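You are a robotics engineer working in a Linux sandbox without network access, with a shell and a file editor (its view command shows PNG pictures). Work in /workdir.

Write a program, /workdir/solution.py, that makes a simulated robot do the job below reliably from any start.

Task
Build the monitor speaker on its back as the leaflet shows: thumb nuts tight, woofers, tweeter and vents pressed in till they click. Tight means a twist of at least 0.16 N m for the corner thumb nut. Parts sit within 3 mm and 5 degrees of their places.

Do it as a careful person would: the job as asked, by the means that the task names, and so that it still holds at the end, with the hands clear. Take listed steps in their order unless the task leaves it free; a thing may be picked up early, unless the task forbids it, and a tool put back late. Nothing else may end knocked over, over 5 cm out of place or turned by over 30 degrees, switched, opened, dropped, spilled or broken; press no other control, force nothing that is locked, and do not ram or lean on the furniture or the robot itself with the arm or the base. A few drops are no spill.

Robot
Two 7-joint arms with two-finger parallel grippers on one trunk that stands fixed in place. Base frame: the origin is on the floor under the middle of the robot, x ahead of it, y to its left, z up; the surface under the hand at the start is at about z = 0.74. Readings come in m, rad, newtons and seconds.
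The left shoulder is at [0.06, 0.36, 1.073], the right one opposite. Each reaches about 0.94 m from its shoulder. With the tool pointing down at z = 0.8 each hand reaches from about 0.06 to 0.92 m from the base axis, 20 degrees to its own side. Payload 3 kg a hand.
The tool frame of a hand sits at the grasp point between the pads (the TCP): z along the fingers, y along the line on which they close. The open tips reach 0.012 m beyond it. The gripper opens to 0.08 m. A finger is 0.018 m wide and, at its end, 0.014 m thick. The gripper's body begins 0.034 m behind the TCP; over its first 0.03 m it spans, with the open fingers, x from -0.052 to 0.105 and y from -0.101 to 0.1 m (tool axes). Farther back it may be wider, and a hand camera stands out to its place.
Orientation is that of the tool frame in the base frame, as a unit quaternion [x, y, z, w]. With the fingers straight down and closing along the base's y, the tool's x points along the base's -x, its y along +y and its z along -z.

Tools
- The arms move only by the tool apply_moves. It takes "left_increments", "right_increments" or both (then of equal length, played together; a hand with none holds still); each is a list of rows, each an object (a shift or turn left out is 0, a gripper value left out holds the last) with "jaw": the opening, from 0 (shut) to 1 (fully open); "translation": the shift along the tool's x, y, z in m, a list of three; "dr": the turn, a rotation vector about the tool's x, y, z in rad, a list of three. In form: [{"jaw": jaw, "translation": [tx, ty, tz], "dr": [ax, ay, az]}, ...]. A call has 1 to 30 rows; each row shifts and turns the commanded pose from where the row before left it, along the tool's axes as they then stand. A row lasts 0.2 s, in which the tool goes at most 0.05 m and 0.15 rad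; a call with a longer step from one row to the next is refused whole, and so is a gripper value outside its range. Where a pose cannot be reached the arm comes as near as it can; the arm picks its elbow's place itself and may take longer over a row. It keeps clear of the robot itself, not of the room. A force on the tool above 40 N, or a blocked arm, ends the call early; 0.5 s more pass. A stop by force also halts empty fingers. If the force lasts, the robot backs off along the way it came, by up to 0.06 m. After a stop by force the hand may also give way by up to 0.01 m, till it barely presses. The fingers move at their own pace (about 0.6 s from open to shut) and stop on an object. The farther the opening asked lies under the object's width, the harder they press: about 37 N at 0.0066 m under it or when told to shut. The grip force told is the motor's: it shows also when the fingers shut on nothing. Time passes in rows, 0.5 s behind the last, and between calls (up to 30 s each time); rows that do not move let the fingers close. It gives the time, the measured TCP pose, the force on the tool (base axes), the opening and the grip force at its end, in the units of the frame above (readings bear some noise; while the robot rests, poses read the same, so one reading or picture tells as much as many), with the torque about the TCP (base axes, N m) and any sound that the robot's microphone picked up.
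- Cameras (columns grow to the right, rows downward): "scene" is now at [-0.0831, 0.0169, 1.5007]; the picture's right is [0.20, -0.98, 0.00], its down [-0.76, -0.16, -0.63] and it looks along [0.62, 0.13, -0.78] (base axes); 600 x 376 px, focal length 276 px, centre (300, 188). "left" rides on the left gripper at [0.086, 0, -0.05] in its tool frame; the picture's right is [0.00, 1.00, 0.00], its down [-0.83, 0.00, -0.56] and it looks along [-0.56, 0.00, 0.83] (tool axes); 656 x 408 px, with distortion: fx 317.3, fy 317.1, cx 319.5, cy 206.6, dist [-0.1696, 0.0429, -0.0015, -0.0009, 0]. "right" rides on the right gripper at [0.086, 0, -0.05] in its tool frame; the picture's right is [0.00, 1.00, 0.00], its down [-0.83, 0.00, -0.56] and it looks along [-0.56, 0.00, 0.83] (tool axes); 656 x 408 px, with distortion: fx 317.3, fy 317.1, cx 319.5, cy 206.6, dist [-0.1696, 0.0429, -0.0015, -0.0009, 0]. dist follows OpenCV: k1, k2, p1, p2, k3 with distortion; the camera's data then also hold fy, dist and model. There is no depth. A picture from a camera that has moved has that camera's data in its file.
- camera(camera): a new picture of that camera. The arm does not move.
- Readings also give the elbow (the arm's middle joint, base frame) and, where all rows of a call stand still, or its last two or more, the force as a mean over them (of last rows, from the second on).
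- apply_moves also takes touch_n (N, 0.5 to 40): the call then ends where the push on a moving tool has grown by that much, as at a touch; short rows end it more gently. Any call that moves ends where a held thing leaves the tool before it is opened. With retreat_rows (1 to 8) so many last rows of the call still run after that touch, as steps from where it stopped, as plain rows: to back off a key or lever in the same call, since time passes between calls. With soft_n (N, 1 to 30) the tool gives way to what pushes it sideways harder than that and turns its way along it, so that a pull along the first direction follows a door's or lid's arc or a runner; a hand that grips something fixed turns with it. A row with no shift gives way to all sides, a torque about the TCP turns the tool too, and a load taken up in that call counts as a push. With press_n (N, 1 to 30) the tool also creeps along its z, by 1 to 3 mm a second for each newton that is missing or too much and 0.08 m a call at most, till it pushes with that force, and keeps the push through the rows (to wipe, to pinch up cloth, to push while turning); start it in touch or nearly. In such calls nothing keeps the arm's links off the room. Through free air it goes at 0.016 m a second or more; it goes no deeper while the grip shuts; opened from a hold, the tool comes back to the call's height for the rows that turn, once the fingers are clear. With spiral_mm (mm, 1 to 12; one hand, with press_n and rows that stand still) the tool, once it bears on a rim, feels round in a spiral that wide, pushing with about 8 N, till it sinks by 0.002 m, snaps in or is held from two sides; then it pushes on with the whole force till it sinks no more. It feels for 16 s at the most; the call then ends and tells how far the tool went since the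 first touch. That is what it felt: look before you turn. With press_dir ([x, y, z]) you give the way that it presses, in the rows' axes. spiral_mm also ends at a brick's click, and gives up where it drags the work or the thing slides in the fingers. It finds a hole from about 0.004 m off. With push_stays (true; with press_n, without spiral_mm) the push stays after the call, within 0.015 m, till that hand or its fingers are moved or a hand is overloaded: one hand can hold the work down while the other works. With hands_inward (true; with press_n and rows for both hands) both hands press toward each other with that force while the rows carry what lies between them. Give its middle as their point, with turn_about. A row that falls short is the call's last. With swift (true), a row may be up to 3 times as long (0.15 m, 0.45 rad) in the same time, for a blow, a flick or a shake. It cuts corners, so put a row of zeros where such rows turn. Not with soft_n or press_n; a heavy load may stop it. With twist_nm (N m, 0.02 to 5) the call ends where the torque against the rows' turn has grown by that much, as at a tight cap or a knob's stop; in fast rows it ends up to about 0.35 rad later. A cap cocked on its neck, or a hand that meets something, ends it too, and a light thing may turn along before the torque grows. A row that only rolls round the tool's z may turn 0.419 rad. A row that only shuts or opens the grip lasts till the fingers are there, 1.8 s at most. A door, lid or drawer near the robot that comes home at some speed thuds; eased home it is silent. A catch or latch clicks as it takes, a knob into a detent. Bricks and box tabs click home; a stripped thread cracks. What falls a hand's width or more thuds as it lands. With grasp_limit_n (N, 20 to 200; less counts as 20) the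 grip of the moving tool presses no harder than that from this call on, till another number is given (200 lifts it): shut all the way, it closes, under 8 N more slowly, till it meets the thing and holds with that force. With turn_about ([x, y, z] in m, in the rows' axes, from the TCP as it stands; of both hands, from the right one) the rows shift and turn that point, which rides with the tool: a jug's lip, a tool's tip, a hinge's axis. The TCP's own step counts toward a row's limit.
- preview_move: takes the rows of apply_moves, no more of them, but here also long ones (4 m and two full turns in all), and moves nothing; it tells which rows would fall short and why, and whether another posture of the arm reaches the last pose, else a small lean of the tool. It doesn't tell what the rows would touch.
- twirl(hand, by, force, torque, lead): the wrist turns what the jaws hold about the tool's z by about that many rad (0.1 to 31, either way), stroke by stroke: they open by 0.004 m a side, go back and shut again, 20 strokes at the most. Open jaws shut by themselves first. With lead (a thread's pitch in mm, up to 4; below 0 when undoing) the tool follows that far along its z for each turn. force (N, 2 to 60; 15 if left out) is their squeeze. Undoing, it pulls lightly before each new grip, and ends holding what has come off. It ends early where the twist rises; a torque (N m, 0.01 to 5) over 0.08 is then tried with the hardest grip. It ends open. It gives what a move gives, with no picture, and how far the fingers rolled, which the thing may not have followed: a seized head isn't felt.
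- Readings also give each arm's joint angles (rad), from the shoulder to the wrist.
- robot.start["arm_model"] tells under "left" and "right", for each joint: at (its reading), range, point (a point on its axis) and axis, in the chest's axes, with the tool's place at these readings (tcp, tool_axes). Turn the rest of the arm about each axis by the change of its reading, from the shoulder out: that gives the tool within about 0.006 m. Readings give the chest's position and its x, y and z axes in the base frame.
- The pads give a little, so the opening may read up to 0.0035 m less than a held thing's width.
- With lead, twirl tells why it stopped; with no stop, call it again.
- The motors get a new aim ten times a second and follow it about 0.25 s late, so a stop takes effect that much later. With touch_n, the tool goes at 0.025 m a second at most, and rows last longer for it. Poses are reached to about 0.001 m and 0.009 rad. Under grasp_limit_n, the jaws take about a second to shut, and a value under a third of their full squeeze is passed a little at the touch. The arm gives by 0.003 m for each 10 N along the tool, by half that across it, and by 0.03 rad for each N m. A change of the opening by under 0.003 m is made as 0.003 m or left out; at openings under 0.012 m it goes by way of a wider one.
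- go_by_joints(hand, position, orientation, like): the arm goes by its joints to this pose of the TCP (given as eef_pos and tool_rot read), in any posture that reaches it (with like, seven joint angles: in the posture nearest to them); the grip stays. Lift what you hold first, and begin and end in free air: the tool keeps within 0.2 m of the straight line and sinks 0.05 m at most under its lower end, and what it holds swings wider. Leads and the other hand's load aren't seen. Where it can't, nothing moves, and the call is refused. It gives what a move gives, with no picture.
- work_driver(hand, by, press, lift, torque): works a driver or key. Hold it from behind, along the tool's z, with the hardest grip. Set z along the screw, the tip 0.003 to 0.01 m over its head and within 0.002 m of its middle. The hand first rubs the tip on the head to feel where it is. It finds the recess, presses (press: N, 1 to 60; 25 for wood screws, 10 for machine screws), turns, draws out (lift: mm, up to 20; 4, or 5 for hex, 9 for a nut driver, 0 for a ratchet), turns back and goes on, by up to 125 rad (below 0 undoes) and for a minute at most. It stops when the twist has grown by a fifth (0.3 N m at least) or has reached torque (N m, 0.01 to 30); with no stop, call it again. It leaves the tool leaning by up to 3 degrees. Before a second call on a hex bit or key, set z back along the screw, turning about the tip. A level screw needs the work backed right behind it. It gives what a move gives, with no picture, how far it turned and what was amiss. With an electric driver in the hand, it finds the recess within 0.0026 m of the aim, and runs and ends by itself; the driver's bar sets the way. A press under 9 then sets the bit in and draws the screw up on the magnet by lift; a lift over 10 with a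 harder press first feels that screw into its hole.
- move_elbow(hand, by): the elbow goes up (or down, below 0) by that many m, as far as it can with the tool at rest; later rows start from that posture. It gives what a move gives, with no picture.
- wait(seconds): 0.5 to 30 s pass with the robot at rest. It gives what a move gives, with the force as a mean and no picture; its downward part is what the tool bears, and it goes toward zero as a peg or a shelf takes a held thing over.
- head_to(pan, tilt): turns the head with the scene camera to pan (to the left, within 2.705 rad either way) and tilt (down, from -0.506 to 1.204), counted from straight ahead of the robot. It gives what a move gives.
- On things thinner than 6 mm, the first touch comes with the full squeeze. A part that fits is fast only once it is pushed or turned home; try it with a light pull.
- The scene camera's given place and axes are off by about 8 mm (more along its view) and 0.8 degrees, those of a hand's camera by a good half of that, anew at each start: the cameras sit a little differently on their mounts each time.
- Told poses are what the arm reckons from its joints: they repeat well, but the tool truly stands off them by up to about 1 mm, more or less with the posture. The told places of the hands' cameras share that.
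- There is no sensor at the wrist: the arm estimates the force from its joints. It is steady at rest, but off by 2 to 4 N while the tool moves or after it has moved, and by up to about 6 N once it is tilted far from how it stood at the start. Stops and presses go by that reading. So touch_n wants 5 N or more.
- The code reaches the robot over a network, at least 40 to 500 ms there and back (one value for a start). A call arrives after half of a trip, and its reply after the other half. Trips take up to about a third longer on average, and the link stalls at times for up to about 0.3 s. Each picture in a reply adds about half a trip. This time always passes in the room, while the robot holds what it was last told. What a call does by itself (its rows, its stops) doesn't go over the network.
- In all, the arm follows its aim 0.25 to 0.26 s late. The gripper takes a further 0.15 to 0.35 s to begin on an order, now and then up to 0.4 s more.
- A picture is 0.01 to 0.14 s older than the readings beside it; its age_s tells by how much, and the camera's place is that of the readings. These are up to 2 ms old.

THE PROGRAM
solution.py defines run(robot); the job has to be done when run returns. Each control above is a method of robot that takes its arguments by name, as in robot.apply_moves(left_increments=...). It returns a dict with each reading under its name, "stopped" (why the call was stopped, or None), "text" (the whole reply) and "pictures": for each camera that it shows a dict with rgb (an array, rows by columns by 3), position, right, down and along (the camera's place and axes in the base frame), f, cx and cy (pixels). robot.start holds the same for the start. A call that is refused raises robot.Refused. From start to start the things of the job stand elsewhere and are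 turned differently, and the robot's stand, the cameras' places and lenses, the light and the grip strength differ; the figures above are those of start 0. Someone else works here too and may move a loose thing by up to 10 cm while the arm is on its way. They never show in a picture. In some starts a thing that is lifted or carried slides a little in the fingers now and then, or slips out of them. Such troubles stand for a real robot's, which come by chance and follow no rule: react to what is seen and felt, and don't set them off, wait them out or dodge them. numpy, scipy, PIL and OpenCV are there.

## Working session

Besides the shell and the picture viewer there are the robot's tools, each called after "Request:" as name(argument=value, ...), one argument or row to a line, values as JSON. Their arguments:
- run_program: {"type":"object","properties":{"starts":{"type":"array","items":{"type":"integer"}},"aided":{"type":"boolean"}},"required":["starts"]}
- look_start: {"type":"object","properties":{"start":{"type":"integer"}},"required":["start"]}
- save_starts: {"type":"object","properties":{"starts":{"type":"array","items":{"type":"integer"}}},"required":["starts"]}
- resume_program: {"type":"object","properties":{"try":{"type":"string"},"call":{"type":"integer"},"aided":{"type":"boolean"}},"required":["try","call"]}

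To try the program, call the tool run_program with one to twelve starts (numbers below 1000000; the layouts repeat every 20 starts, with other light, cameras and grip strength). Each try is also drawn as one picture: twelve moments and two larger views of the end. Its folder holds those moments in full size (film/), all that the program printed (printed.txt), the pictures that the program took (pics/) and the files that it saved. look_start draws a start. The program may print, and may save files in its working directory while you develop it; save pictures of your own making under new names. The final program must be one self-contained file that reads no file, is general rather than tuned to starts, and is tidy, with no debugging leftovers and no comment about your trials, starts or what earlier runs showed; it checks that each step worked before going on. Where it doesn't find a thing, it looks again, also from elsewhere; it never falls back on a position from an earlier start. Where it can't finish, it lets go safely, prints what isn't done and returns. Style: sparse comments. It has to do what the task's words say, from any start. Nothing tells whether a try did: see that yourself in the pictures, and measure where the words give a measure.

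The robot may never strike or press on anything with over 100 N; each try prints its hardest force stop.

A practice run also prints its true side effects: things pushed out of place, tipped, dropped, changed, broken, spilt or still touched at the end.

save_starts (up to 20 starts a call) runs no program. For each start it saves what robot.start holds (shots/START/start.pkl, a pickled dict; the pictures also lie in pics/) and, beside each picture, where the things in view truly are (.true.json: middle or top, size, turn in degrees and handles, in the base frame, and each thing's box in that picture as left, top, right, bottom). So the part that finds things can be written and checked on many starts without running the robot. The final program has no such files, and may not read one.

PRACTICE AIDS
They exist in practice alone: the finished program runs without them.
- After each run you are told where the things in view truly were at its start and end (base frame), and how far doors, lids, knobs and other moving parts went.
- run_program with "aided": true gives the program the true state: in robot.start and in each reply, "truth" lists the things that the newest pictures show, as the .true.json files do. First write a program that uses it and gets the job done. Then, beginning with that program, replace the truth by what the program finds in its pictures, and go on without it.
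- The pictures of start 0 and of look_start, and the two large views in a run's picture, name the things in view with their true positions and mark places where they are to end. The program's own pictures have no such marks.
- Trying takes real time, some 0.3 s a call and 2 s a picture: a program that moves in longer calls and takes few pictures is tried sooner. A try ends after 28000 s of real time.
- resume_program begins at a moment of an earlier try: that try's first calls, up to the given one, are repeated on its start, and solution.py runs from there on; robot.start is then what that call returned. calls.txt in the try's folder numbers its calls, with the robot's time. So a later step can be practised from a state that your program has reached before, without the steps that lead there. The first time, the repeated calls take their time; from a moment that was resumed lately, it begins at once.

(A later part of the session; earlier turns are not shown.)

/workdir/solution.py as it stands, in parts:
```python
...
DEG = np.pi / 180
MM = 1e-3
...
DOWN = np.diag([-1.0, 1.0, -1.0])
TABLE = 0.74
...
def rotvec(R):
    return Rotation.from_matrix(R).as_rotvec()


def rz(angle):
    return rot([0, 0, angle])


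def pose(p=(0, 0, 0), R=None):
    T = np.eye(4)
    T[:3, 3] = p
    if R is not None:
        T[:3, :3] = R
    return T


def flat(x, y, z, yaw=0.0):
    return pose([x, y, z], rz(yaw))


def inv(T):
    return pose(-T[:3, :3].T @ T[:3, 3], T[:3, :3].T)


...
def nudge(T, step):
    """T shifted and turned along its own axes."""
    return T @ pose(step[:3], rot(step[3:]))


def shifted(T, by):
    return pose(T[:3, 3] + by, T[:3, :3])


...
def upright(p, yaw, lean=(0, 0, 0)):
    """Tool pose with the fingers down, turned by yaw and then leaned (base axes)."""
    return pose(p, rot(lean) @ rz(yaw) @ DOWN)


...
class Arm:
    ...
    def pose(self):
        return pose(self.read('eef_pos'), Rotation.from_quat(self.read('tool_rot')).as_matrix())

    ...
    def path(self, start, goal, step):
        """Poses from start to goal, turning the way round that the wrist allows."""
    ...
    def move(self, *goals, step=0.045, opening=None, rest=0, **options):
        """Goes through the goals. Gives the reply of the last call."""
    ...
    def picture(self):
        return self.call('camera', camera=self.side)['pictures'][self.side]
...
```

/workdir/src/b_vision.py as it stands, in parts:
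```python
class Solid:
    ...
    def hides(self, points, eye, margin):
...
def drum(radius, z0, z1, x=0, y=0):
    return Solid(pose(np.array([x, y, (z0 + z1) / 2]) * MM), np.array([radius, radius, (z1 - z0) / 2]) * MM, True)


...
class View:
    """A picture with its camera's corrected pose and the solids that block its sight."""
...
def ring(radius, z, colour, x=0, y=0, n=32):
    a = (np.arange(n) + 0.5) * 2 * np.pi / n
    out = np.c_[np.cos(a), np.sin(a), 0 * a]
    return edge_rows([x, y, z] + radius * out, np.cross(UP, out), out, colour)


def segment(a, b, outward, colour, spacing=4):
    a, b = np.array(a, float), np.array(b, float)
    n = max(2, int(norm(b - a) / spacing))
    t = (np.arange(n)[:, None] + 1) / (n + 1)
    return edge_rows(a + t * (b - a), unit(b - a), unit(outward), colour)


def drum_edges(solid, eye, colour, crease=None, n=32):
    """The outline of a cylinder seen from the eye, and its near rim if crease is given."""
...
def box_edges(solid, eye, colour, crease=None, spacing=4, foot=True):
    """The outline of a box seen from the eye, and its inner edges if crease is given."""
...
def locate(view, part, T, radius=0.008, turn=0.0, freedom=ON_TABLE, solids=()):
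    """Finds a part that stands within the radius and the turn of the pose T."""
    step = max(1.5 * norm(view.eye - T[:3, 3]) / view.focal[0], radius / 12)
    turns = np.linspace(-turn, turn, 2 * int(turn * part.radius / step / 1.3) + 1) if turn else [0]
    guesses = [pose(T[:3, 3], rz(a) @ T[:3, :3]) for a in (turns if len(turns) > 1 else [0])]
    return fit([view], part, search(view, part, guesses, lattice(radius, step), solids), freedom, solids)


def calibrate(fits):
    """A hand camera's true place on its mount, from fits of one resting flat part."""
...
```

```bash
cd /workdir && cat t_p1.py t_p2.py t_p3.py t_cal2.py dump.py show.py
```

```text
from pfit import *
GREEN=np.array([1,-0.4,0.3]); YELLOW=np.array([-0.8,-0.2,0.3])
class X:
    radius=.045
    def __init__(s,**k):
        s.__dict__.update(k); s.solids=[box(-s.a,s.a,-s.b,s.b,0,s.t),drum(s.cr-2,0,s.ch),drum(s.cr,s.ch-2,s.ch),drum(s.kr,0,s.kh,-s.kx,s.ky),drum(s.kr,0,s.kh,s.kx,-s.ky)]
    def edges(s,eye):
        top=ring(s.cr,s.ch,np.array([-0.5,1,0]))
        return np.vstack([box_edges(s.solids[0],eye,GREEN,spacing=3),top[top[:,6:8]@eye[:2]<0]]+[ring(s.hr,s.t,-GREEN,q*s.hx,q*s.hy,12) for q in(-1,1)]+[drum_edges(d,eye,YELLOW,n=12) for d in s.solids[3:]])
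DS=[dataset(f) for f in DATA]
G=[]
for d in DS:
    V=[v['view'] for v in d['views'] if v['tag']=='crossover board']
    if V:
        T=tpose(truth(d,'crossover board')[0]); V+=[v['view'] for v in d['views'] if v['tag']=='survey' and v['side']=='right' and v['view'].sees(T[None,:3,3])[0]]; G.append([V,T])
G.append([[old('004_start0/pr0','right'),old('003_start0/c0','right')],flat(.411,-.139,TABLE,-np.pi/2)])
P=dict(a=25,b=36,t=1.6,cr=11.5,ch=21,kr=4.8,kh=12,kx=14,ky=25,hr=3.2,hx=17,hy=28)
P=pfit(X,P,list(P),G)
ims=[draw(g[0][0],[(X(**P),g[1])],200,2) for g in G[-3:]]
class W:
    radius=.03
    def __init__(s,**k): s.__dict__.update(k); s.solids=[]
    def edges(s,eye): return np.vstack([drum_edges(drum(s.r,s.h-s.t,s.h),eye,DARK,n=48),ring(s.r2,s.h2,np.array([-1,0,.5]),n=48)])
V=[old(n,'right') for n in('004_start0/pr4','004_start0/pr5','004_start0/wside')]
P=dict(r=28,h=36,t=9,r2=21,h2=36)
def tri(v,uv,z):
    from scipy.optimize import least_squares
    return least_squares(lambda x:v.project([x[0],x[1],z])-uv,[.6,0]).x
p=tri(V[0],[349,245],TABLE+.035); p2=tri(V[2],[297,174],TABLE+.035); print(p,p2)
G=[[V[:2],flat(*p,TABLE)],[V,flat(*p2,TABLE)]]
for g in G: g[1]=locate(g[0][0 if g is G[0] else 1],W(**P),g[1],0.012).T
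P=pfit(W,P,list(P),G,(5,5,0,0,0,0),6,(8,6,4,3,2,1.5)); print([g[1][:3,3]*1e3 for g in G])
ims+=[draw(V[0],[(W(**P),G[0][1])],200,2),draw(V[2],[(W(**P),G[1][1])],200,2)]
class Tw:
    radius=.02
    def __init__(s,**k): s.__dict__.update(k); s.solids=[drum(s.r,s.h-s.t,s.h)]
    def edges(s,eye): return drum_edges(s.solids[0],eye,DARK,n=40)
G=[[[old('004_start0/'+n,'left') for n in('fr4','fr0','fr9')],flat(.738,.262,TABLE)]]
for d in DS:
    V=[v['view'] for v in d['views'] if v['tag']=='tweeter']
    if V:
        T=tpose(truth(d,'tweeter')[0]); V+=[v['view'] for v in d['views'] if v['tag']=='survey' and v['side']=='right' and v['view'].sees(T[None,:3,3])[0]]; G.append([V,T])
P=dict(r=18,h=24,t=9); P=pfit(Tw,P,list(P),G,(5,5,0,0,0,0))
ims+=[draw(G[0][0][2],[(Tw(**P),G[0][1])],100,4)]
sheet(ims,3)
from pfit import *
DS=[dataset(f) for f in DATA]
def groups(name,z=TABLE,side='right',R=None):
    G=[]
    for d in DS:
        V=[v['view'] for v in d['views'] if v['tag']==name]
        if V:
            t=min(truth(d,name),key=lambda t:norm(np.array(t['centre'][:2])-V[0].tool[:2,3]))
            T=tpose(t,z); V+=[v['view'] for v in d['views'] if v['tag']=='survey' and v['side']==side and v['view'].sees(T[None,:3,3])[0] and norm(v['view'].eye-T[:3,3])<0.42]; G.append([V,T,t])
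    return G
class N:
    radius=.012
    def __init__(s,**k): s.__dict__.update(k); s.solids=[drum(s.r,0,s.h-.5)]
    def edges(s,eye): 
        e=drum_edges(drum(s.r,0,s.h),eye,ANY,ANY,n=32)
        return np.vstack([e[e[:,2]>s.h*MM-1e-5],ring(s.hr,s.h2,DARK,n=16)])
G=groups('corner thumb nut'); P=dict(r=11,h=14,hr=3.2,h2=14); P=pfit(N,P,list(P),G,(5,5,0,0,0,0),reaches=(3,2,2,1.5))
ims=[draw(g[0][0],[(N(**P),g[1])],70,4) for g in G[:10]]
class V:
    radius=.02
    def __init__(s,**k): s.__dict__.update(k); s.solids=[drum(s.r,-19,19-s.t),drum(s.R,19-s.t,19)]
    def edges(s,eye): 
        return np.vstack([drum_edges(drum(s.r,-s.a,s.b-s.t),eye,DARK,n=24)[lambda0(s,eye)],drum_edges(drum(s.R,s.b-s.t,s.b),eye,DARK,n=32)])
def lambda0(s,eye):
    e=drum_edges(drum(s.r,-s.a,s.b-s.t),eye,DARK,n=24); return e[:,2]<(s.b-s.t)*MM-1e-5
class V2(V):
    def edges(s,eye):
        e=V.edges(s,eye); keep=np.ones(len(e),bool)
        for so in s.solids: keep&=~so.hides(e[:,:3]+3*(e[:,:3]-eye),eye,-0.8*MM)
        return e[keep]
G=groups('bass vent'); P=dict(r=8.5,R=12.5,t=8,a=19,b=19)
for g in G:
    g[1]=max((locate(g[0][0],V2(**P),pose(g[2]['centre'],rz(a*DEG)@rot([0,82*DEG,0])),0.002,8*DEG,(5,5,5,5,5,0)) for a in range(0,360,15)),key=lambda f:f.share*f.count).T
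P=pfit(V2,P,['r','R','t','a'],G,(5,5,5,5,5,0))
print([(round(g[1][2,3]*1e3-740,1),round(np.arcsin(g[1][2,2])/DEG,1)) for g in G])
ims+=[draw(g[0][0],[(V2(**P),g[1])],112,2.5) for g in G[:5]]
sheet(ims,5)
from pfit import *
DS=[dataset(f) for f in DATA]
def groups(name,tag,z=TABLE,side='left'):
    G=[]
    for d in DS:
      for side in ('left','right') if tag=='frame' else ('left',):
        V=[v['view'] for v in d['views'] if v['tag']==tag and v['side']==side]
        if V:
            t=min(truth(d,name),key=lambda t:norm(np.array(t['centre'][:2])-V[0].tool[:2,3]))
            T=tpose(t,z); V+=[v['view'] for v in d['views'] if v['tag']=='survey' and v['side']==side and v['view'].sees(T[None,:3,3])[0] and norm(v['view'].eye-T[:3,3])<0.42]; G.append([V,T,t])
    return G
class F:
    radius=.13
    def __init__(s,**k):
        s.__dict__.update(k); s.base=box(-s.a,s.a,-s.b,s.b,0,s.f)
        s.posts=[p for a,b in CORNERS for p in(box(a*s.x0,a*s.x1,b*s.y0,b*s.y1,s.f,s.h),box(a*s.ix0,a*s.ix1,b*s.iy0,b*s.iy1,s.f,s.h),box(a*s.ix0,a*(s.x0-.5),b*s.ly,b*s.y1,s.f,s.h),box(a*s.lx,a*s.x1,b*s.iy0,b*(s.y0-.5),s.f,s.h))]
        s.studs=[drum(s.sr,s.h,s.sh,104*a,49*b) for a,b in CORNERS]
        s.pins=[drum(s.pr,s.f,s.ph,17*a,28*a) for a in(-1,1)]
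        s.ridges=[box(a*63-s.rl,a*63+s.rl,b*s.ry-s.rw,b*s.ry+s.rw,s.f,s.rh) for a,b in CORNERS]+[box(a*63+b*s.rx-s.rw,a*63+b*s.rx+s.rw,-s.rl,s.rl,s.f,s.rh) for a,b in CORNERS]
        s.solids=s.posts+s.studs
    def edges(s,eye):
        rows=[box_edges(s.base,eye,DARK,spacing=6)]+[box_edges(p,eye,DARK,spacing=8) for p in s.ridges]+[drum_edges(p,eye,LIGHT,n=12) for p in s.pins]+[drum_edges(p,eye,ANY,n=10) for p in s.studs]
        for p in s.posts:
            e=box_edges(p,eye,ANY,ANY,spacing=2); rows.append(e[e[:,2]>s.h*MM-1e-5])
        return np.vstack(rows)
G=groups('speaker frame','frame')[:10]
for g in G: g[1]=locate(g[0][0],F(a=115,b=60,f=12,x0=99,x1=109,y0=44,y1=54,h=82,ix0=94,ix1=100,iy0=39,iy1=45.3,ly=52.5,lx=107.5,sr=3,sh=103,pr=2.5,ph=20,rl=17,ry=31.5,rx=27.5,rw=1.5,rh=15),g[1],0.002,1*DEG).T
P=dict(a=115,b=60,f=12,x0=99,x1=109,y0=44,y1=54,h=82,ix0=94,ix1=100,iy0=39,iy1=45.3,ly=52.5,lx=107.5,sr=3,sh=103,pr=2.5,ph=20,rl=17,ry=31.5,rx=27.5,rw=1.5,rh=15)
P=pfit(F,P,list(P),G,(5,5,0,0,0,5),reaches=(3,2,1.5,1.5))
ims=[draw(G[k][0][j],[(F(**P),G[k][1])],(100,0,560,330),1.5) for k,j in((0,0),(3,1))]
class Bd:
    radius=.1
    def __init__(s,**k): s.__dict__.update(k); s.solids=[]
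    def edges(s,eye):
        e=box_edges(box(-s.a,s.a,-s.t,s.t,30,s.h),eye,ANY,ANY,spacing=3); return e[e[:,2]>0.031]
G=groups('long side board','long side board'); P=dict(a=98,t=3,h=78); 
for g in G: g[1]=locate(g[0][0],Bd(**P),g[1],0.002,1*DEG).T
P=pfit(Bd,P,list(P),G); ims.append(draw(G[0][0][0],[(Bd(**P),G[0][1])],(100,0,560,330),1.5))
class Pd:
    radius=.04
    def __init__(s,**k): s.__dict__.update(k); s.solids=[]
    def edges(s,eye):
        e=box_edges(box(-s.a,s.a,-s.b,s.b,0,s.h),eye,LIGHT,LIGHT,spacing=3); return e[e[:,2]>s.h*MM-1e-5]
G=groups('damping pad','damping pad'); P=dict(a=24,b=28,h=30); P=pfit(Pd,P,list(P),G); ims.append(draw(G[0][0][0],[(Pd(**P),G[0][1])],200,2.4))
sheet(ims,2)
from lib import *
for f in DATA:
    d=pickle.load(open(f,'rb')); b=truth(d,'front baffle')[0]; T0=flat(*b['centre'][:2],BAFFLE_REST,b['yaw']*DEG); out={}
    for side in('left','right'):
        V=[View(v['pic'],None,v['tool'],v['gap']) for v in d['views'] if v['side']==side and v['tag']=='calib']
        F=[locate(v,Baffle(),T0,0.016,2*DEG,FREE) for v in V]
        fx,T,w=calibrate([x for x in F if x.share>0.75])
        for v in V: v.T=v.told@fx
        F=[locate(v,Baffle(),T,0.004,0,FREE) for v in V]
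        fx,T,w=calibrate(F); out[side]=fx
        S=[View(v['pic'],fx,v['tool'],v['gap']) for v in d['views'] if v['side']==side and v['tag']=='survey']
        out[side+'_white']=np.median([s.white for s in S],0)
        for v in V: v.T=v.told@fx
        P=np.array([fit([v],Baffle(),T,FREE).T[:3,3] for v in V])
        print(f[-16:-9],side[0],np.array([x.share for x in F]),fx[:3,3]*1e3,rotvec(fx[:3,:3])/DEG,'err',(T[:3,3]-T0[:3,3])*1e3,'worst %.2f'%w,'sd',P.std(0)*1e3,[int(s.white[1]) for s in S])
    pickle.dump(out,open(f.replace('data.pkl','fix.pkl'),'wb'))
import pickle,sys,cv2,numpy as np
d=pickle.load(open(sys.argv[1],'rb')); idx=list(map(int,sys.argv[2].split(',')))
ims=[]
for i in idx:
    v=d['views'][i]; im=v['pic']['rgb'][:,:,::-1].copy(); cv2.putText(im,f"{i} {v['side']} {v['tag']}",(4,14),0,0.5,(0,255,255),1); ims.append(im)
while len(ims)%2: ims.append(0*ims[0])
cv2.imwrite('v/a.png',np.vstack([np.hstack(ims[i:i+2]) for i in range(0,len(ims),2)]))
import sys,cv2,numpy as np
# usage: show.py out scale cols gamma file[:x0,y0,x1,y1] ...
out,sc,cols,g=sys.argv[1],float(sys.argv[2]),int(sys.argv[3]),float(sys.argv[4])
ims=[]
for a in sys.argv[5:]:
    f,*c=a.split(':')
    im=cv2.imread(f)
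    if c:
        x0,y0,x1,y1=map(int,c[0].split(',')); im=im[y0:y1,x0:x1]
    im=(255*(im/255.)**g).astype(np.uint8)
    im=cv2.resize(im,None,fx=sc,fy=sc,interpolation=cv2.INTER_CUBIC)
    cv2.putText(im,f.split('/')[-1][:-4],(4,14),0,0.5,(0,255,255),1)
    ims.append(im)
H=max(i.shape[0] for i in ims);W=max(i.shape[1] for i in ims)
ims=[cv2.copyMakeBorder(i,0,H-i.shape[0],0,W-i.shape[1],0) for i in ims]
while len(ims)%cols: ims.append(np.zeros_like(ims[0]))
cv2.imwrite(out,np.vstack([np.hstack(ims[i:i+cols]) for i in range(0,len(ims),cols)]))
```

View /workdir/start0/pics/000_scene.png

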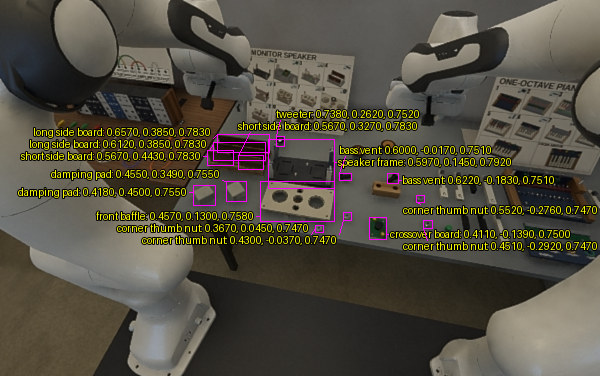

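```bash
cd /workdir && ls runs/003_start0 runs/004_start0 runs/005_start0 v && python dump.py runs/007_start24/data.pkl 0,1,2,3,8,9 && cat shots/0/pics/*scene*.true.json | head -60
```

```text
runs/003_start0:
b0.pkl
b0.png
c0.pkl
c0.png
calls.txt
f0.pkl
f0.png
film
film.png
l0.pkl
l0.png
l1.pkl
l1.png
l2.pkl
l2.png
l3.pkl
l3.png
l4.pkl
l4.png
p0.pkl
p0.png
pics
printed.txt
r0.pkl
r0.png
sc0.pkl
sc0.png
solution.py
v0.pkl
v0.png
w0.pkl
w0.png

runs/004_start0:
calls.txt
cl0.pkl
cl0.png
cl1.pkl
cl1.png
cl2.pkl
cl2.png
cl3.pkl
cl3.png
cl4.pkl
cl4.png
cl5.pkl
cl5.png
cl6.pkl
cl6.png
cl7.pkl
cl7.png
cr0.pkl
cr0.png
cr1.pkl
cr1.png
cr2.pkl
cr2.png
film
film.png
fr0.pkl
fr0.png
fr1.pkl
fr1.png
fr2.pkl
fr2.png
fr3.pkl
fr3.png
fr4.pkl
fr4.png
fr5.pkl
fr5.png
fr6.pkl
fr6.png
fr7.pkl
fr7.png
fr8.pkl
fr8.png
fr9.pkl
fr9.png
h0.pkl
h0.png
h1.pkl
h1.png
h2.pkl
h2.png
h3.pkl
h3.png
h4.pkl
h4.png
pics
pr0.pkl
pr0.png
pr1.pkl
pr1.png
pr2.pkl
pr2.png
pr3.pkl
pr3.png
pr4.pkl
pr4.png
pr5.pkl
pr5.png
printed.txt
solution.py
wside.pkl
wside.png

runs/005_start0:
calls.txt
film
film.png
pics
printed.txt
solution.py

v:
a.png
b.png
l0.png
l1.png
l2.png
l3.png
l4.png
m0.png
m1.png
m2.png
m3.png
{"time_s": 0.0, "things": [{"name": "speaker frame", "centre": [0.597, 0.145, 0.792], "size": [0.23, 0.12, 0.105], "yaw": -88.0, "tilt": 0, "foot_top_z": [0.74, 0.845], "box": [268, 139, 334, 188]}, {"name": "crossover board", "centre": [0.411, -0.139, 0.75], "size": [0.05, 0.072, 0.021], "yaw": -90.0, "tilt": 0, "foot_top_z": [0.74, 0.761], "box": [369, 217, 386, 239]}, {"name": "damping pad", "centre": [0.418, 0.45, 0.755], "size": [0.048, 0.056, 0.03], "yaw": -132.0, "tilt": 0, "foot_top_z": [0.74, 0.77], "box": [193, 185, 215, 205]}, {"name": "damping pad", "centre": [0.455, 0.349, 0.755], "size": [0.048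, 0.056, 0.03], "yaw": -44.0, "tilt": 0, "foot_top_z": [0.74, 0.77], "box": [226, 181, 246, 201]}, {"name": "long side board", "centre": [0.612, 0.385, 0.783], "size": [0.196, 0.006, 0.07], "yaw": -90.0, "tilt": 0, "foot_top_z": [0.748, 0.818], "box": [213, 142, 265, 160]}, {"name": "long side board", "centre": [0.657, 0.385, 0.783], "size": [0.196, 0.006, 0.07], "yaw": -90.0, "tilt": 0, "foot_top_z": [0.748, 0.818], "box": [217, 134, 269, 152]}, {"name": "short side board", "centre": [0.567, 0.443, 0.783], "size": [0.087, 0.006, 0.07], "yaw": -90.0, "tilt": 0, "foot_top_z": [0.748, 0.818], "box": [207, 150, 233, 165]}, {"name": "short side board", "centre": [0.567, 0.327, 0.783], "size": [0.087, 0.006, 0.07], "yaw": -90.0, "tilt": 0, "foot_top_z": [0.748, 0.818], "box": [238, 155, 263, 169]}, {"name": "front baffle", "centre": [0.457, 0.13, 0.758], "size": [0.23, 0.12, 0.009], "yaw": -90.0, "tilt": 0, "foot_top_z": [0.754, 0.763], "box": [260, 181, 334, 221]}, {"name": "corner thumb nut", "centre": [0.552, -0.276, 0.747], "size": [0.022, 0.022, 0.014], "yaw": 38.0, "tilt": 0, "foot_top_z": [0.74, 0.754], "box": [416, 195, 424, 202]}, {"name": "corner thumb nut", "centre": [0.451, -0.292, 0.747], "size": [0.022, 0.022, 0.014], "yaw": 34.0, "tilt": 0, "foot_top_z": [0.74, 0.754], "box": [423, 220, 432, 228]}, {"name": "corner thumb nut", "centre": [0.367, 0.045, 0.747], "size": [0.022, 0.022, 0.014], "yaw": 25.0, "tilt": 0, "foot_top_z": [0.74, 0.754], "box": [315, 225, 323, 232]}, {"name": "corner thumb nut", "centre": [0.43, -0.037, 0.747], "size": [0.022, 0.022, 0.014], "yaw": -29.0, "tilt": 0, "foot_top_z": [0.74, 0.754], "box": [343, 212, 351, 220]}, {"name": "tweeter", "centre": [0.738, 0.262, 0.752], "size": [0.036, 0.036, 0.024], "yaw": 12.0, "tilt": 0, "foot_top_z":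 [0.74, 0.764], "box": [276, 136, 284, 146]}, {"name": "bass vent", "centre": [0.6, -0.017, 0.751], "size": [0.025, 0.025, 0.038], "yaw": -67.0, "tilt": 82, "foot_top_z": [0.736, 0.766], "box": [339, 173, 351, 180]}, {"name": "bass vent", "centre": [0.622, -0.183, 0.751], "size": [0.025, 0.025, 0.038], "yaw": 139.0, "tilt": 82, "foot_top_z": [0.736, 0.766], "box": [387, 173, 398, 183]}]}
```

View /workdir/v/a.png

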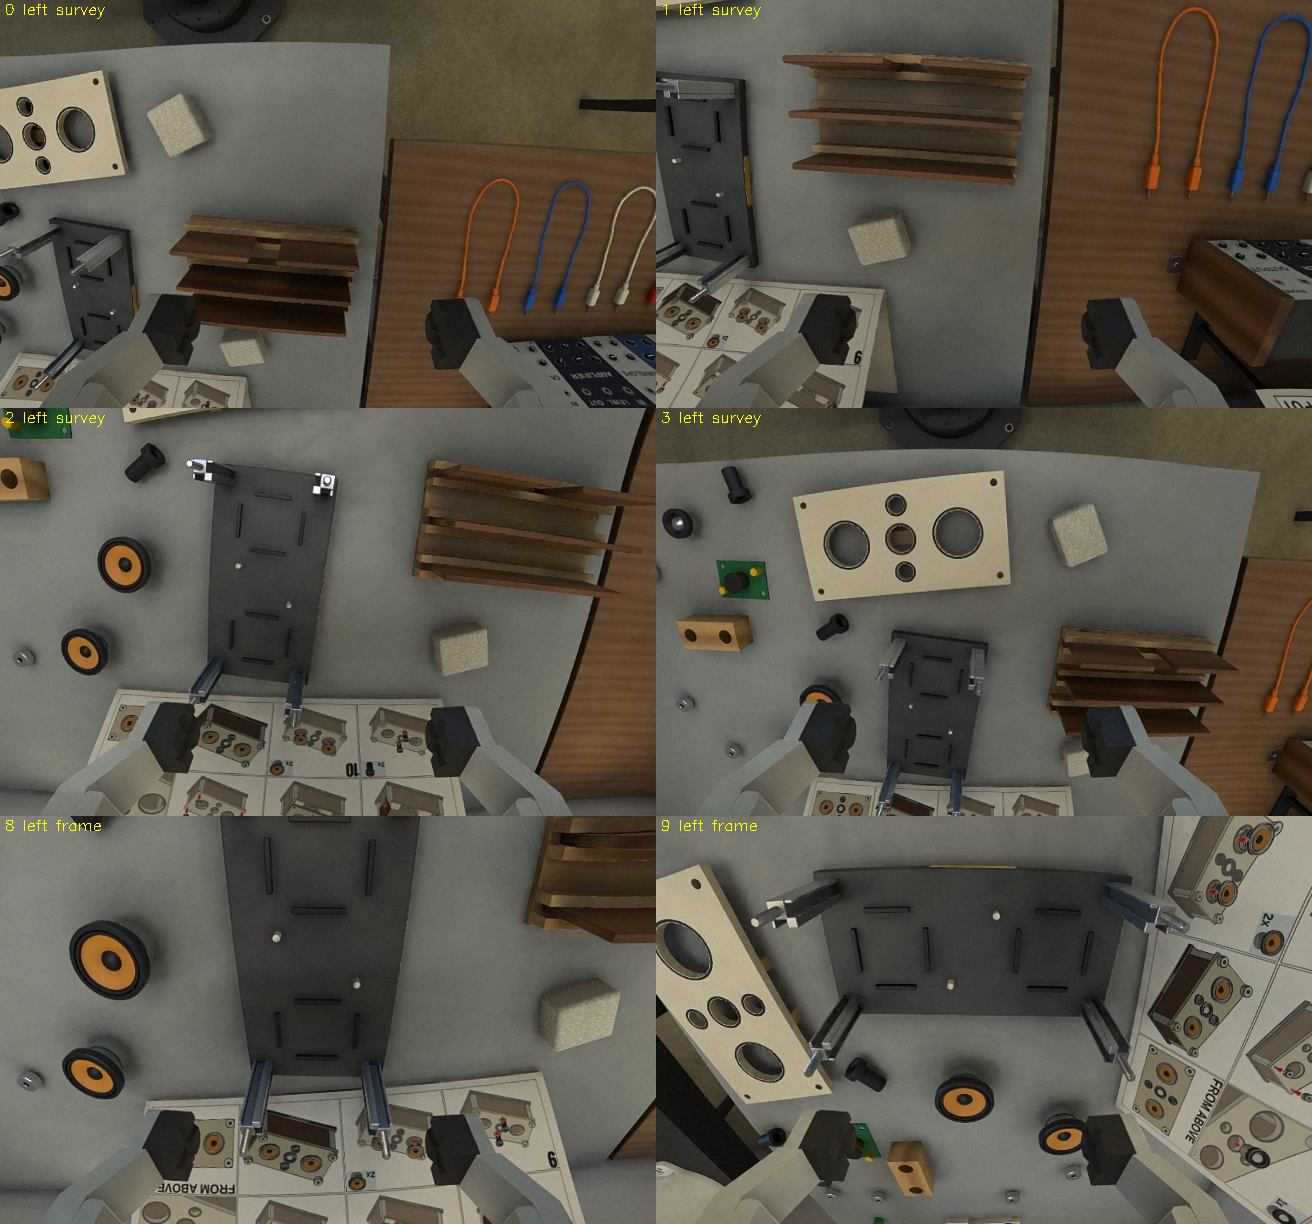

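```bash
cd /workdir && python show.py v/b.png 1 2 0.7 runs/003_start0/l0.png runs/003_start0/l1.png runs/003_start0/l2.png runs/003_start0/l3.png && python -c "
import cv2
im=cv2.imread('v/b.png'); cv2.imwrite('v/b.png',im[::-1,::-1])"
```

```text
(no output)
```

View /workdir/v/b.png

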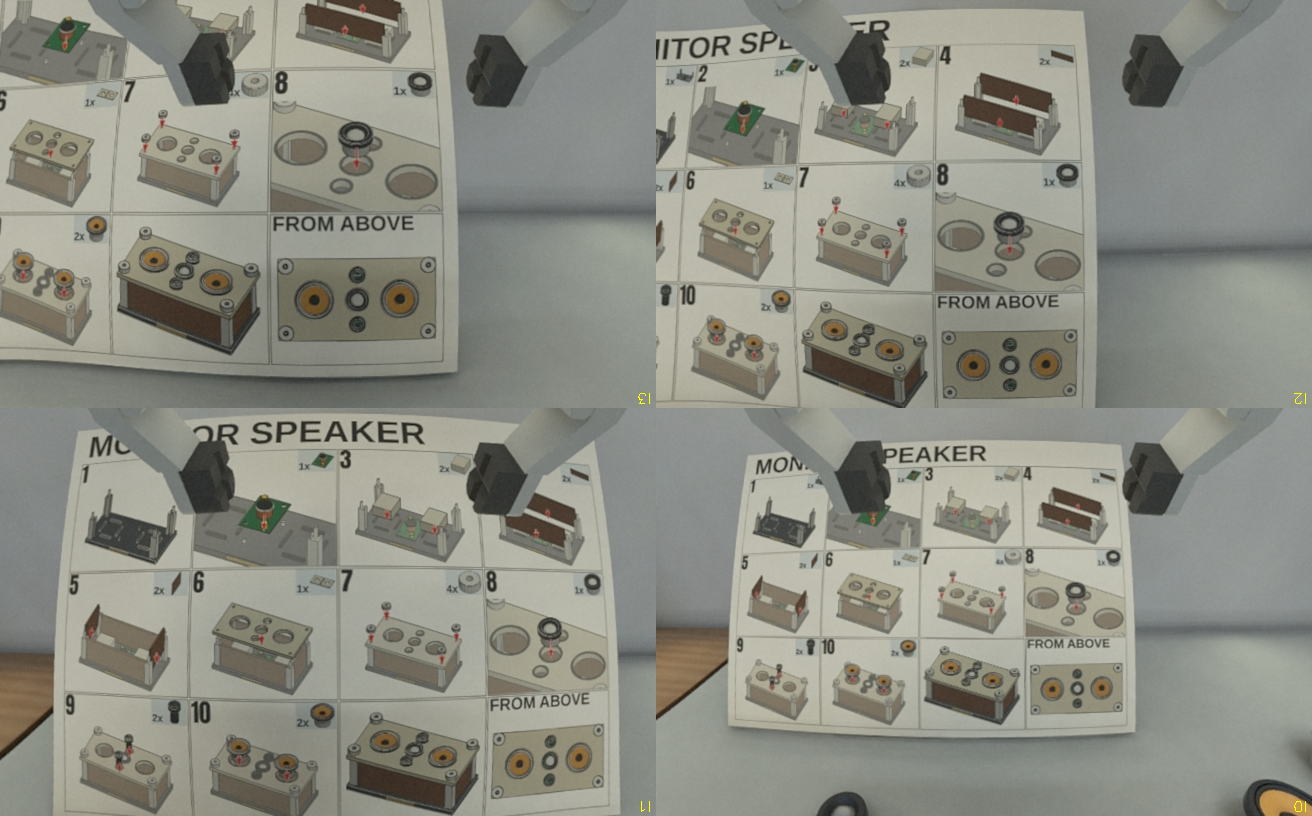

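```bash
cd /workdir && cat > src/c_parts.py <<'EOF'


# ---------------------------------------------------------------- parts

CORNERS = [(a, b) for a in (-1, 1) for b in (-1, 1)]
BAFFLE_REST = TABLE + 23 * MM
FLOOR, POST_TOP, STUD_TOP, FACE = 13.6, 83.6, 105, 92.6
GREEN = np.array([1, -0.4, 0.3])
YELLOW = np.array([-0.8, -0.2, 0.3])
ORANGE = np.array([-1, 0, 0.5])


def spot(x=0, y=0, z=0, yaw=0):
    """A pose from millimetres and degrees."""
    return flat(x * MM, y * MM, z * MM, yaw * DEG)


def grip(x=0, y=0, z=0, yaw=0):
    return spot(x, y, z, yaw) @ pose(R=DOWN)


def top_edges(solid, eye, colour, crease, spacing):
    edges = box_edges(solid, eye, colour, crease, spacing)
    return edges[edges[:, 2] > solid.T[2, 3] + solid.half[2] - 1e-5]


class Part:
    """Sizes are in mm about the middle of the part's underside."""
    round = False
    rest = TABLE
    force = 40

    @property
    def body(self):
        return self.solids


class Frame(Part):
    name, radius = 'frame', 0.13
    base = box(-114.7, 114.7, -59.7, 59.7, 0, FLOOR)
    posts = [piece for a, b in CORNERS for piece in (
        box(a * 99.5, a * 108.5, b * 44.4, b * 54.5, FLOOR, POST_TOP),
        box(a * 94.4, a * 100.5, b * 39.3, b * 45.4, FLOOR, POST_TOP),
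        box(a * 94.4, a * 99, b * 52.7, b * 54.5, FLOOR, POST_TOP),
        box(a * 107.7, a * 109.5, b * 39.3, b * 44, FLOOR, POST_TOP))]
    studs = [drum(2.85, POST_TOP, STUD_TOP - 0.5, 104 * a, 49 * b) for a, b in CORNERS]
    pins = [drum(2.4, FLOOR, 21.4, 17 * a, 28 * a) for a in (-1, 1)]
    ridges = [ridge for a, b in CORNERS for ridge in (
        box(63 * a - 17.7, 63 * a + 17.7, 31.6 * b - 1.95, 31.6 * b + 1.95, FLOOR, 18),
        box(63 * a + 28 * b - 1.95, 63 * a + 28 * b + 1.95, -17.7, 17.7, FLOOR, 18))]
    solids = posts + studs
    body = [base] + studs + [box(a * 94, a * 110, b * 39, b * 55, FLOOR, POST_TOP) for a, b in CORNERS]

    def edges(self, eye):
        return np.vstack([box_edges(self.base, eye, DARK, spacing=6)]
                         + [box_edges(ridge, eye, DARK, spacing=8) for ridge in self.ridges]
                         + [drum_edges(pin, eye, LIGHT, n=12) for pin in self.pins]
                         + [drum_edges(stud, eye, ANY, n=10) for stud in self.studs]
                         + [top_edges(post, eye, ANY, ANY, 3) for post in self.posts])


class Crossover(Part):
    name, radius = 'crossover board', 0.045
    width, opening = 26, 44
    grips = [grip(z=22, yaw=a) for a in (90, 270)] + [grip(z=25, yaw=a) for a in (0, 180)]
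    solids = [box(-25, 25, -36, 36, 0, 1.5), drum(11.4, 0, 20.3), drum(13.4, 18.3, 20.3),
              drum(4.8, 0, 11.8, -13, 26), drum(4.8, 0, 11.8, 13, -26)]

    def edges(self, eye):
        coil = ring(13.4, 20.3, np.array([-0.5, 1, 0]))
        return np.vstack([box_edges(self.solids[0], eye, GREEN, spacing=3), coil[coil[:, 6:8] @ eye[:2] < 0]]
                         + [ring(2.75, 1.5, -GREEN, 17 * a, 28 * a, 12) for a in (-1, 1)]
                         + [drum_edges(cap, eye, YELLOW, n=12) for cap in self.solids[3:]])


class Pad(Part):
    name, radius = 'damping pad', 0.037
    width, opening = 48, 70
    grips = [grip(z=24, yaw=a) for a in (90, 270)]
    solids = [box(-23.9, 23.9, -27.8, 27.8, 0, 28)]

    def edges(self, eye):
        return top_edges(self.solids[0], eye, LIGHT, LIGHT, 3)


class Board(Part):
    rest = TABLE + 8 * MM
    width, opening, force = 6, 24, 200

    def __init__(self, name, half):
        self.name, self.half, self.radius = name, half, half * MM
        self.solids = [box(-half, half, -3, 3, 0, 70)]
        offset = max(0, half - 72)
        self.grips = [grip(x=-offset, z=65), grip(x=offset, z=65, yaw=180)]

    def edges(self, eye):
        edges = box_edges(self.solids[0], eye, ANY, ANY, spacing=3)
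        return edges[edges[:, 2] > 25 * MM]


class Baffle(Part):
    """Its origin is in its face."""
    name, radius, rest = 'front baffle', 0.13, BAFFLE_REST
    width, opening, force = 28, 36, 200
    grips = [grip(x=25.5 * s, z=3, yaw=a) for s in (-1, 1) for a in (90, 270)]
    solids = [box(-115, 115, -60, 60, -9, 0)]

    def edges(self, eye):
        rows = [ring(3.55, 0, DARK, 104 * a, 49 * b, 12) for a, b in CORNERS]
        rows.append(ring(17.05, 0, DARK))
        for s in (-1, 1):
            rows += [ring(27.05, 0, DARK, x=62 * s, n=48), ring(11.57, 0, DARK, y=36 * s, n=24),
                     segment([-112, 60 * s, 0], [112, 60 * s, 0], [0, s, 0], LIGHT, 8),
                     segment([115 * s, -57, 0], [115 * s, 57, 0], [s, 0, 0], LIGHT, 8)]
        return np.vstack(rows)


class Nut(Part):
    name, radius, round = 'thumb nut', 0.012, True
    width, opening = 22, 40
    grips = [grip(z=15)]
    solids = [drum(11.2, 0, 13.2)]

    def edges(self, eye):
        rim = drum_edges(self.solids[0], eye, ANY, ANY)
        return np.vstack([rim[rim[:, 2] > 13 * MM], ring(3.1, 13.75, DARK, n=16)])


class Tweeter(Part):
    name, radius, round = 'tweeter', 0.018, True
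    width, opening = 35.5, 54
    grips = [grip(z=24)]
    solids = [drum(17.8, 16.2, 22.9), drum(13.5, 0, 16.2)]

    def edges(self, eye):
        return drum_edges(self.solids[0], eye, DARK, n=40)


class Woofer(Part):
    name, radius, round = 'woofer', 0.03, True
    width, opening = 58, 78
    grips = [grip(z=38)]
    solids = [drum(29, 29.7, 36), drum(18, 0, 29.7)]

    def edges(self, eye):
        return np.vstack([drum_edges(drum(29, 29.7, 37), eye, DARK, n=48), ring(20.63, 36.1, ORANGE, n=48)])


class Vent(Part):
    name, radius, round = 'bass vent', 0.02, True
    width, opening = 24, 42
    grips = [grip(z=39)]
    solids = [drum(12.1, 30, 37.7), drum(8.2, 0, 30)]

    def edges(self, eye):
        tube = drum_edges(self.solids[1], eye, DARK, n=24)
        edges = np.vstack([tube[tube[:, 2] < 29.9 * MM], drum_edges(self.solids[0], eye, DARK)])
        beyond = edges[:, :3] + 3 * (edges[:, :3] - eye)
        return edges[~np.any([solid.hides(beyond, eye, -0.8 * MM) for solid in self.solids], 0)]


FRAME, CROSSOVER, PAD, BAFFLE = Frame(), Crossover(), Pad(), Baffle()
LONG_BOARD, SHORT_BOARD = Board('long side board', 98), Board('short side board', 43.5)
NUT, TWEETER, VENT, WOOFER = Nut(), Tweeter(), Vent(), Woofer()
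EOF
cat > dev_common.py <<'EOF'
import pickle,os,time
np.set_printoptions(precision=2,suppress=True,linewidth=170)
LOG=open('log.txt','w')
def log(*a): print(*a,file=LOG,flush=True)
NPIC=[0]
def keep(view,tag,items=(),**extra):
    NPIC[0]+=1; n='%03d_%s'%(NPIC[0],tag.replace(' ','_'))
    os.makedirs('dbg',exist_ok=True)
    pickle.dump(dict(pic=view.pic,fix=inv(view.told)@view.T,tool=view.tool,gap=view.gap,white=view.white,items=[(it[0].name,it[1]) for it in items],**extra),open('dbg/'+n+'.pkl','wb'))
    return n
def pstr(T): return '%s %s'%(T[:3,3]*1e3,rotvec(T[:3,:3])/DEG)
EOF
cat > dev_x1.py <<'EOF'
def look(a):
    pic=a.picture(); v=View(pic,a.lens_fix,a.pose,a.gap,getattr(a,'white',None)); v.pic=pic; v.gap=a.gap; return v
def run(robot):
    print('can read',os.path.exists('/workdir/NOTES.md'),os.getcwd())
    rd=dict(robot.start); L=Arm(robot,rd,'left'); R=Arm(robot,rd,'right')
    th=rd['truth']
    def tp(name,k=0,z=TABLE):
        t=[t for t in th if t['name']==name][k]; return flat(*t['centre'][:2],z,t['yaw']*DEG)
    B=tp('front baffle',z=BAFFLE_REST); c=B[:3,3]
    R.move(upright([0.35,-0.5,1.05],0))
    for a in (L,R):
        s=a.sign; az=np.arctan2(*(c[:2]-a.shoulder)[::-1]); V=[]
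        for dy,z in ((45,0.97),(-25,0.89),(-95,0.96),(-165,0.89)):
            yaw=az+s*dy*DEG
            a.move(upright([c[0],c[1],z]-rz(yaw)@[0.03 if z>0.9 else 0,0,0],yaw)); V.append(look(a))
        a.white=np.median([v.white for v in V],0)
        F=[locate(v,BAFFLE,B,0.016,2*DEG,FREE) for v in V]
        fx,T,w=calibrate([x for x in F if x.share>0.75])
        for v in V: v.T=v.told@fx
        fx,T,w=calibrate([locate(v,BAFFLE,T,0.004,0,FREE) for v in V]); a.lens_fix=fx; log(a.side,pstr(fx),w)
        a.move(shifted(a.aim,[0,0,0.08]),upright([0.35,0.5*s,1.05],0))
    print(repr(dict(fix=[L.lens_fix.round(7).tolist(),R.lens_fix.round(7).tolist()],white=[L.white.round(1).tolist(),R.white.round(1).tolist()])),file=open('state.txt','w'))
    a=R
    # servo test
    for p,yaw in (((0.5,-0.1),0.3),((0.6,0.1),-1.0),((0.55,0.0),1.5)):
        bias=np.zeros(6)
        for z in (0.93,0.91,0.90,0.895,0.892,0.890,0.889,0.888,0.885,0.88):
            G=upright([*p,z],yaw)
            r=a.move(nudge(G,bias),step=0.045 if z>0.92 else 0.01)
            e=inv(G)@a.pose; e=np.r_[e[:3,3],rotvec(e[:3,:3])]; bias-=e
            log(z,e*1e3,a.force)
    print(r['text'])
EOF
cat > build.sh <<'EOF'
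#!/bin/sh
cd /workdir; cat src/*.py dev_common.py "$@" > solution.py; python -m py_compile solution.py
EOF
chmod +x build.sh; ./build.sh dev_x1.py
```

```text
(no output)
```

Request:
run_program(
  starts=[0],
  aided=true,
)

```text
start 0: the program ran to its end; ended at 77 s after 49 calls; force stops 0; side effects: none; picture: runs/008_start0/film.png
truly, at the start (base frame, m): speaker frame middle [0.597, 0.145, 0.792], turned -88.0 degrees; crossover board middle [0.411, -0.139, 0.75], turned -90.0 degrees; damping pad middle [0.418, 0.45, 0.755], turned -132.0 degrees; damping pad middle [0.455, 0.349, 0.755], turned -44.0 degrees; long side board middle [0.612, 0.385, 0.783], turned -90.0 degrees; long side board middle [0.657, 0.385, 0.783], turned -90.0 degrees; short side board middle [0.567, 0.443, 0.783], turned -90.0 degrees; short side board middle [0.567, 0.327, 0.783], turned -90.0 degrees; front baffle middle [0.457, 0.13, 0.758], turned -90.0 degrees; corner thumb nut middle [0.552, -0.276, 0.747], turned 38.0 degrees; corner thumb nut middle [0.451, -0.292, 0.747], turned 34.0 degrees; corner thumb nut middle [0.367, 0.045, 0.747], turned 25.0 degrees; corner thumb nut middle [0.43, -0.037, 0.747], turned -29.0 degrees; tweeter middle [0.738, 0.262, 0.752], turned 12.0 degrees; bass vent middle [0.6, -0.017, 0.751], turned -67.0 degrees; bass vent middle [0.622, -0.183, 0.751], turned 139.0 degrees
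truly, at the end (base frame, m): speaker frame middle [0.597, 0.145, 0.792], turned -88.0 degrees; crossover board middle [0.411, -0.139, 0.75], turned -90.0 degrees; damping pad middle [0.418, 0.45, 0.755], turned -132.0 degrees; damping pad middle [0.455, 0.349, 0.755], turned -44.0 degrees; long side board middle [0.612, 0.385, 0.783], turned -90.0 degrees; long side board middle [0.657, 0.385, 0.783], turned -90.0 degrees; short side board middle [0.567, 0.443, 0.783], turned -90.0 degrees; short side board middle [0.567, 0.327, 0.783], turned -90.0 degrees; front baffle middle [0.457, 0.13, 0.758], turned -90.0 degrees; corner thumb nut middle [0.552, -0.276, 0.747], turned 38.0 degrees; corner thumb nut middle [0.451, -0.292, 0.747], turned 34.0 degrees; corner thumb nut middle [0.367, 0.045, 0.747], turned 25.0 degrees; corner thumb nut middle [0.43, -0.037, 0.747], turned -29.0 degrees; tweeter middle [0.738, 0.262, 0.752], turned 12.0 degrees; bass vent middle [0.6, -0.017, 0.751], turned -67.0 degrees; bass vent middle [0.622, -0.183, 0.751], turned 139.0 degrees
can read True /workdir/runs/008_start0
t: 77.2
left_eef_pos: [0.351, 0.5, 1.05]
left_tool_rot: [0.001, 1.0, 0.0, 0.0]
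left_force: [-0.6, 1.1, 0.6]
left_moment: [-0.06, -0.22, 0.12]
left_finger_gap: 0.0799
left_finger_force: 0.0
left_joint angles: [-0.698, -0.724, 0.241, 2.768, 0.18, 1.091, -0.6]
left_elbow: [-0.042, 0.2491, 1.3629]
right_eef_pos: [0.5503, -0.0, 0.8796]
right_tool_rot: [-0.68, 0.733, 0.002, 0.001]
right_force: [-1.4, 0.3, 1.1]
right_moment: [0.11, -0.17, 0.2]
right_finger_gap: 0.0799
right_finger_force: 0.0
right_joint angles: [-1.868, -0.548, 2.468, 1.979, 0.487, 0.777, -1.18]
right_elbow: [0.1731, -0.165, 1.309]
right joints allow a turn about the tool's z of: [3.491, -2.618]
chest position: [0.0001, -0.0, 1.073]
chest axes: [[1.0, 0.0, 0.0], [0.0, 1.0, 0.0], [0.0, 0.0, 1.0]]
head pan, tilt: [0.206, 0.89]
```

```bash
cd /workdir && cat runs/008_start0/log.txt runs/008_start0/state.txt; head -30 runs/008_start0/calls.txt | cut -c1-150
```

```text
left [ 3.72 -0.23 -1.25] [-0.28  0.63 -0.48] 0.11418105483333904
right [-2.11  2.13  1.35] [-0.47 -0.13 -0.46] 0.18126726680130534
0.93 [-0.29 -1.76 -1.1   3.66  2.58  2.91] [-0.4  0.2  0.9]
0.91 [ 0.48  0.46 -0.1  -5.93 -0.9  -5.3 ] [-1.4  1.   1.7]
0.9 [0.18 0.79 0.   1.98 0.3  2.91] [-0.9  0.6  1.1]
0.895 [-0.76 -0.24  0.2   1.98  0.3   0.93] [-0.9  1.8 -1.1]
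0.892 [ 0.51  0.05 -0.1   1.98  0.3   2.91] [-0.3 -0.2  0.5]
0.89 [ 0.46 -0.48  0.2  -6.23  1.08 -5.3 ] [-0.7  0.3 -0.1]
0.889 [-0.97  0.43  0.    1.98  0.3  -5.3 ] [-0.5  0.1  0.7]
0.888 [ 0.56 -0.45  0.    1.98  0.3   2.91] [-1.9  1.   0.4]
0.885 [0.11 0.66 0.   1.98 0.3  2.91] [-1.9 -0.2  0.7]
0.88 [-0.87 -0.9  -0.5   1.98  0.3   2.91] [-1.6  0.4  0.9]
0.93 [-0.36  0.01 -1.1   0.96  1.75 -1.15] [-0.5  0.4 -0.1]
0.91 [-0.81 -0.04 -0.1  -1.75  0.96 -1.15] [-1.8  0.9  0.6]
0.9 [ 0.55 -0.48 -0.4  -1.76  0.96 -2.9 ] [-0.8  0.9  1.1]
0.895 [ 0.07  0.64  0.1   2.39 -8.14  6.04] [-1.4  1.4 -0.2]
0.892 [ 0.63 -0.43  0.1  -1.76  0.96 -2.9 ] [-1.1  0.7  1.2]
0.89 [-0.58  0.34  0.   -1.76  0.96 -2.9 ] [-0.7  0.7  1. ]
0.889 [-0.4  -0.49  0.2   0.96  1.75  7.79] [-1.9  0.1  0.5]
0.888 [ 0.83 -0.18  0.    0.96  1.76 -2.9 ] [-1.8  0.8  0.6]
0.885 [-0.47  0.17 -0.3   0.96  1.76 -2.9 ] [-1.   0.7  0.5]
0.88 [-0.13  0.39  0.2  -1.76  0.96 -2.9 ] [-1.7  1.   0.6]
0.93 [ 0.69 -0.15 -1.9  -1.56 -4.19 -8.58] [-0.6  1.   1. ]
0.91 [-0.01 -0.2  -0.1   0.2   5.65  4.19] [-1.1  1.1  0.6]
0.9 [-0.39  0.13  0.2  -0.1  -2.83  1.36] [-1.9  2.3  1.2]
0.895 [ 0.9  -0.06 -0.2  -1.46 -1.36  4.19] [-1.2  0.8  0.3]
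0.892 [-0.37  0.43  0.2   1.56  4.19 -5.76] [-1.8  0.5  0.4]
0.89 [ 0.4  -0.03 -0.3  -0.1  -2.83  2.72] [-2.1  1.2  1. ]
0.889 [-0.29  0.22  0.   -0.1  -2.83  2.72] [-2.1  1.6 -0.1]
0.888 [-0.29  0.12  0.1   3.03  5.55 -5.76] [-1.7  1.   0.4]
0.885 [ 0.48 -0.23  0.1  -0.1  -2.83  2.72] [-1.5  0.3  0. ]
0.88 [-0.02 -0.3   0.4  -1.56 -4.19  4.19] [-1.4  0.3  1.1]
{'fix': [[[0.9999043, 0.008304, 0.0110673, 0.0037152], [-0.008358, 0.9999533, 0.0048484, -0.0002312], [-0.0110265, -0.0049404, 0.999927, -0.001251], [0.0, 0.0, 0.0, 1.0]], [[0.9999646, 0.0081008, -0.0022916, -0.0021084], [-0.0080818, 0.9999338, 0.0081844, 0.0021326], [0.0023578, -0.0081656, 0.9999639, 0.001353], [0.0, 0.0, 0.0, 1.0]]], 'white': [[104.69999694824219, 110.19999694824219, 103.19999694824219], [91.0999984741211, 93.5, 84.69999694824219]]}
1 2.6 s apply_moves
2 4.8 s apply_moves
3 5.0 s camera
4 7.6 s apply_moves
5 7.9 s camera
6 10.5 s apply_moves
7 10.8 s camera
8 13.4 s apply_moves
9 13.6 s camera
10 20.4 s apply_moves
11 24.2 s apply_moves
12 24.4 s camera
13 27.1 s apply_moves
14 27.3 s camera
15 30.0 s apply_moves
16 30.2 s camera
17 32.8 s apply_moves
18 33.0 s camera
19 40.2 s apply_moves
20 43.2 s apply_moves
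21 44.5 s apply_moves
22 45.6 s apply_moves
23 46.6 s apply_moves
24 47.5 s apply_moves
25 48.4 s apply_moves
26 49.3 s apply_moves
27 50.2 s apply_moves
28 51.1 s apply_moves
29 52.1 s apply_moves
30 55.0 s apply_moves
```

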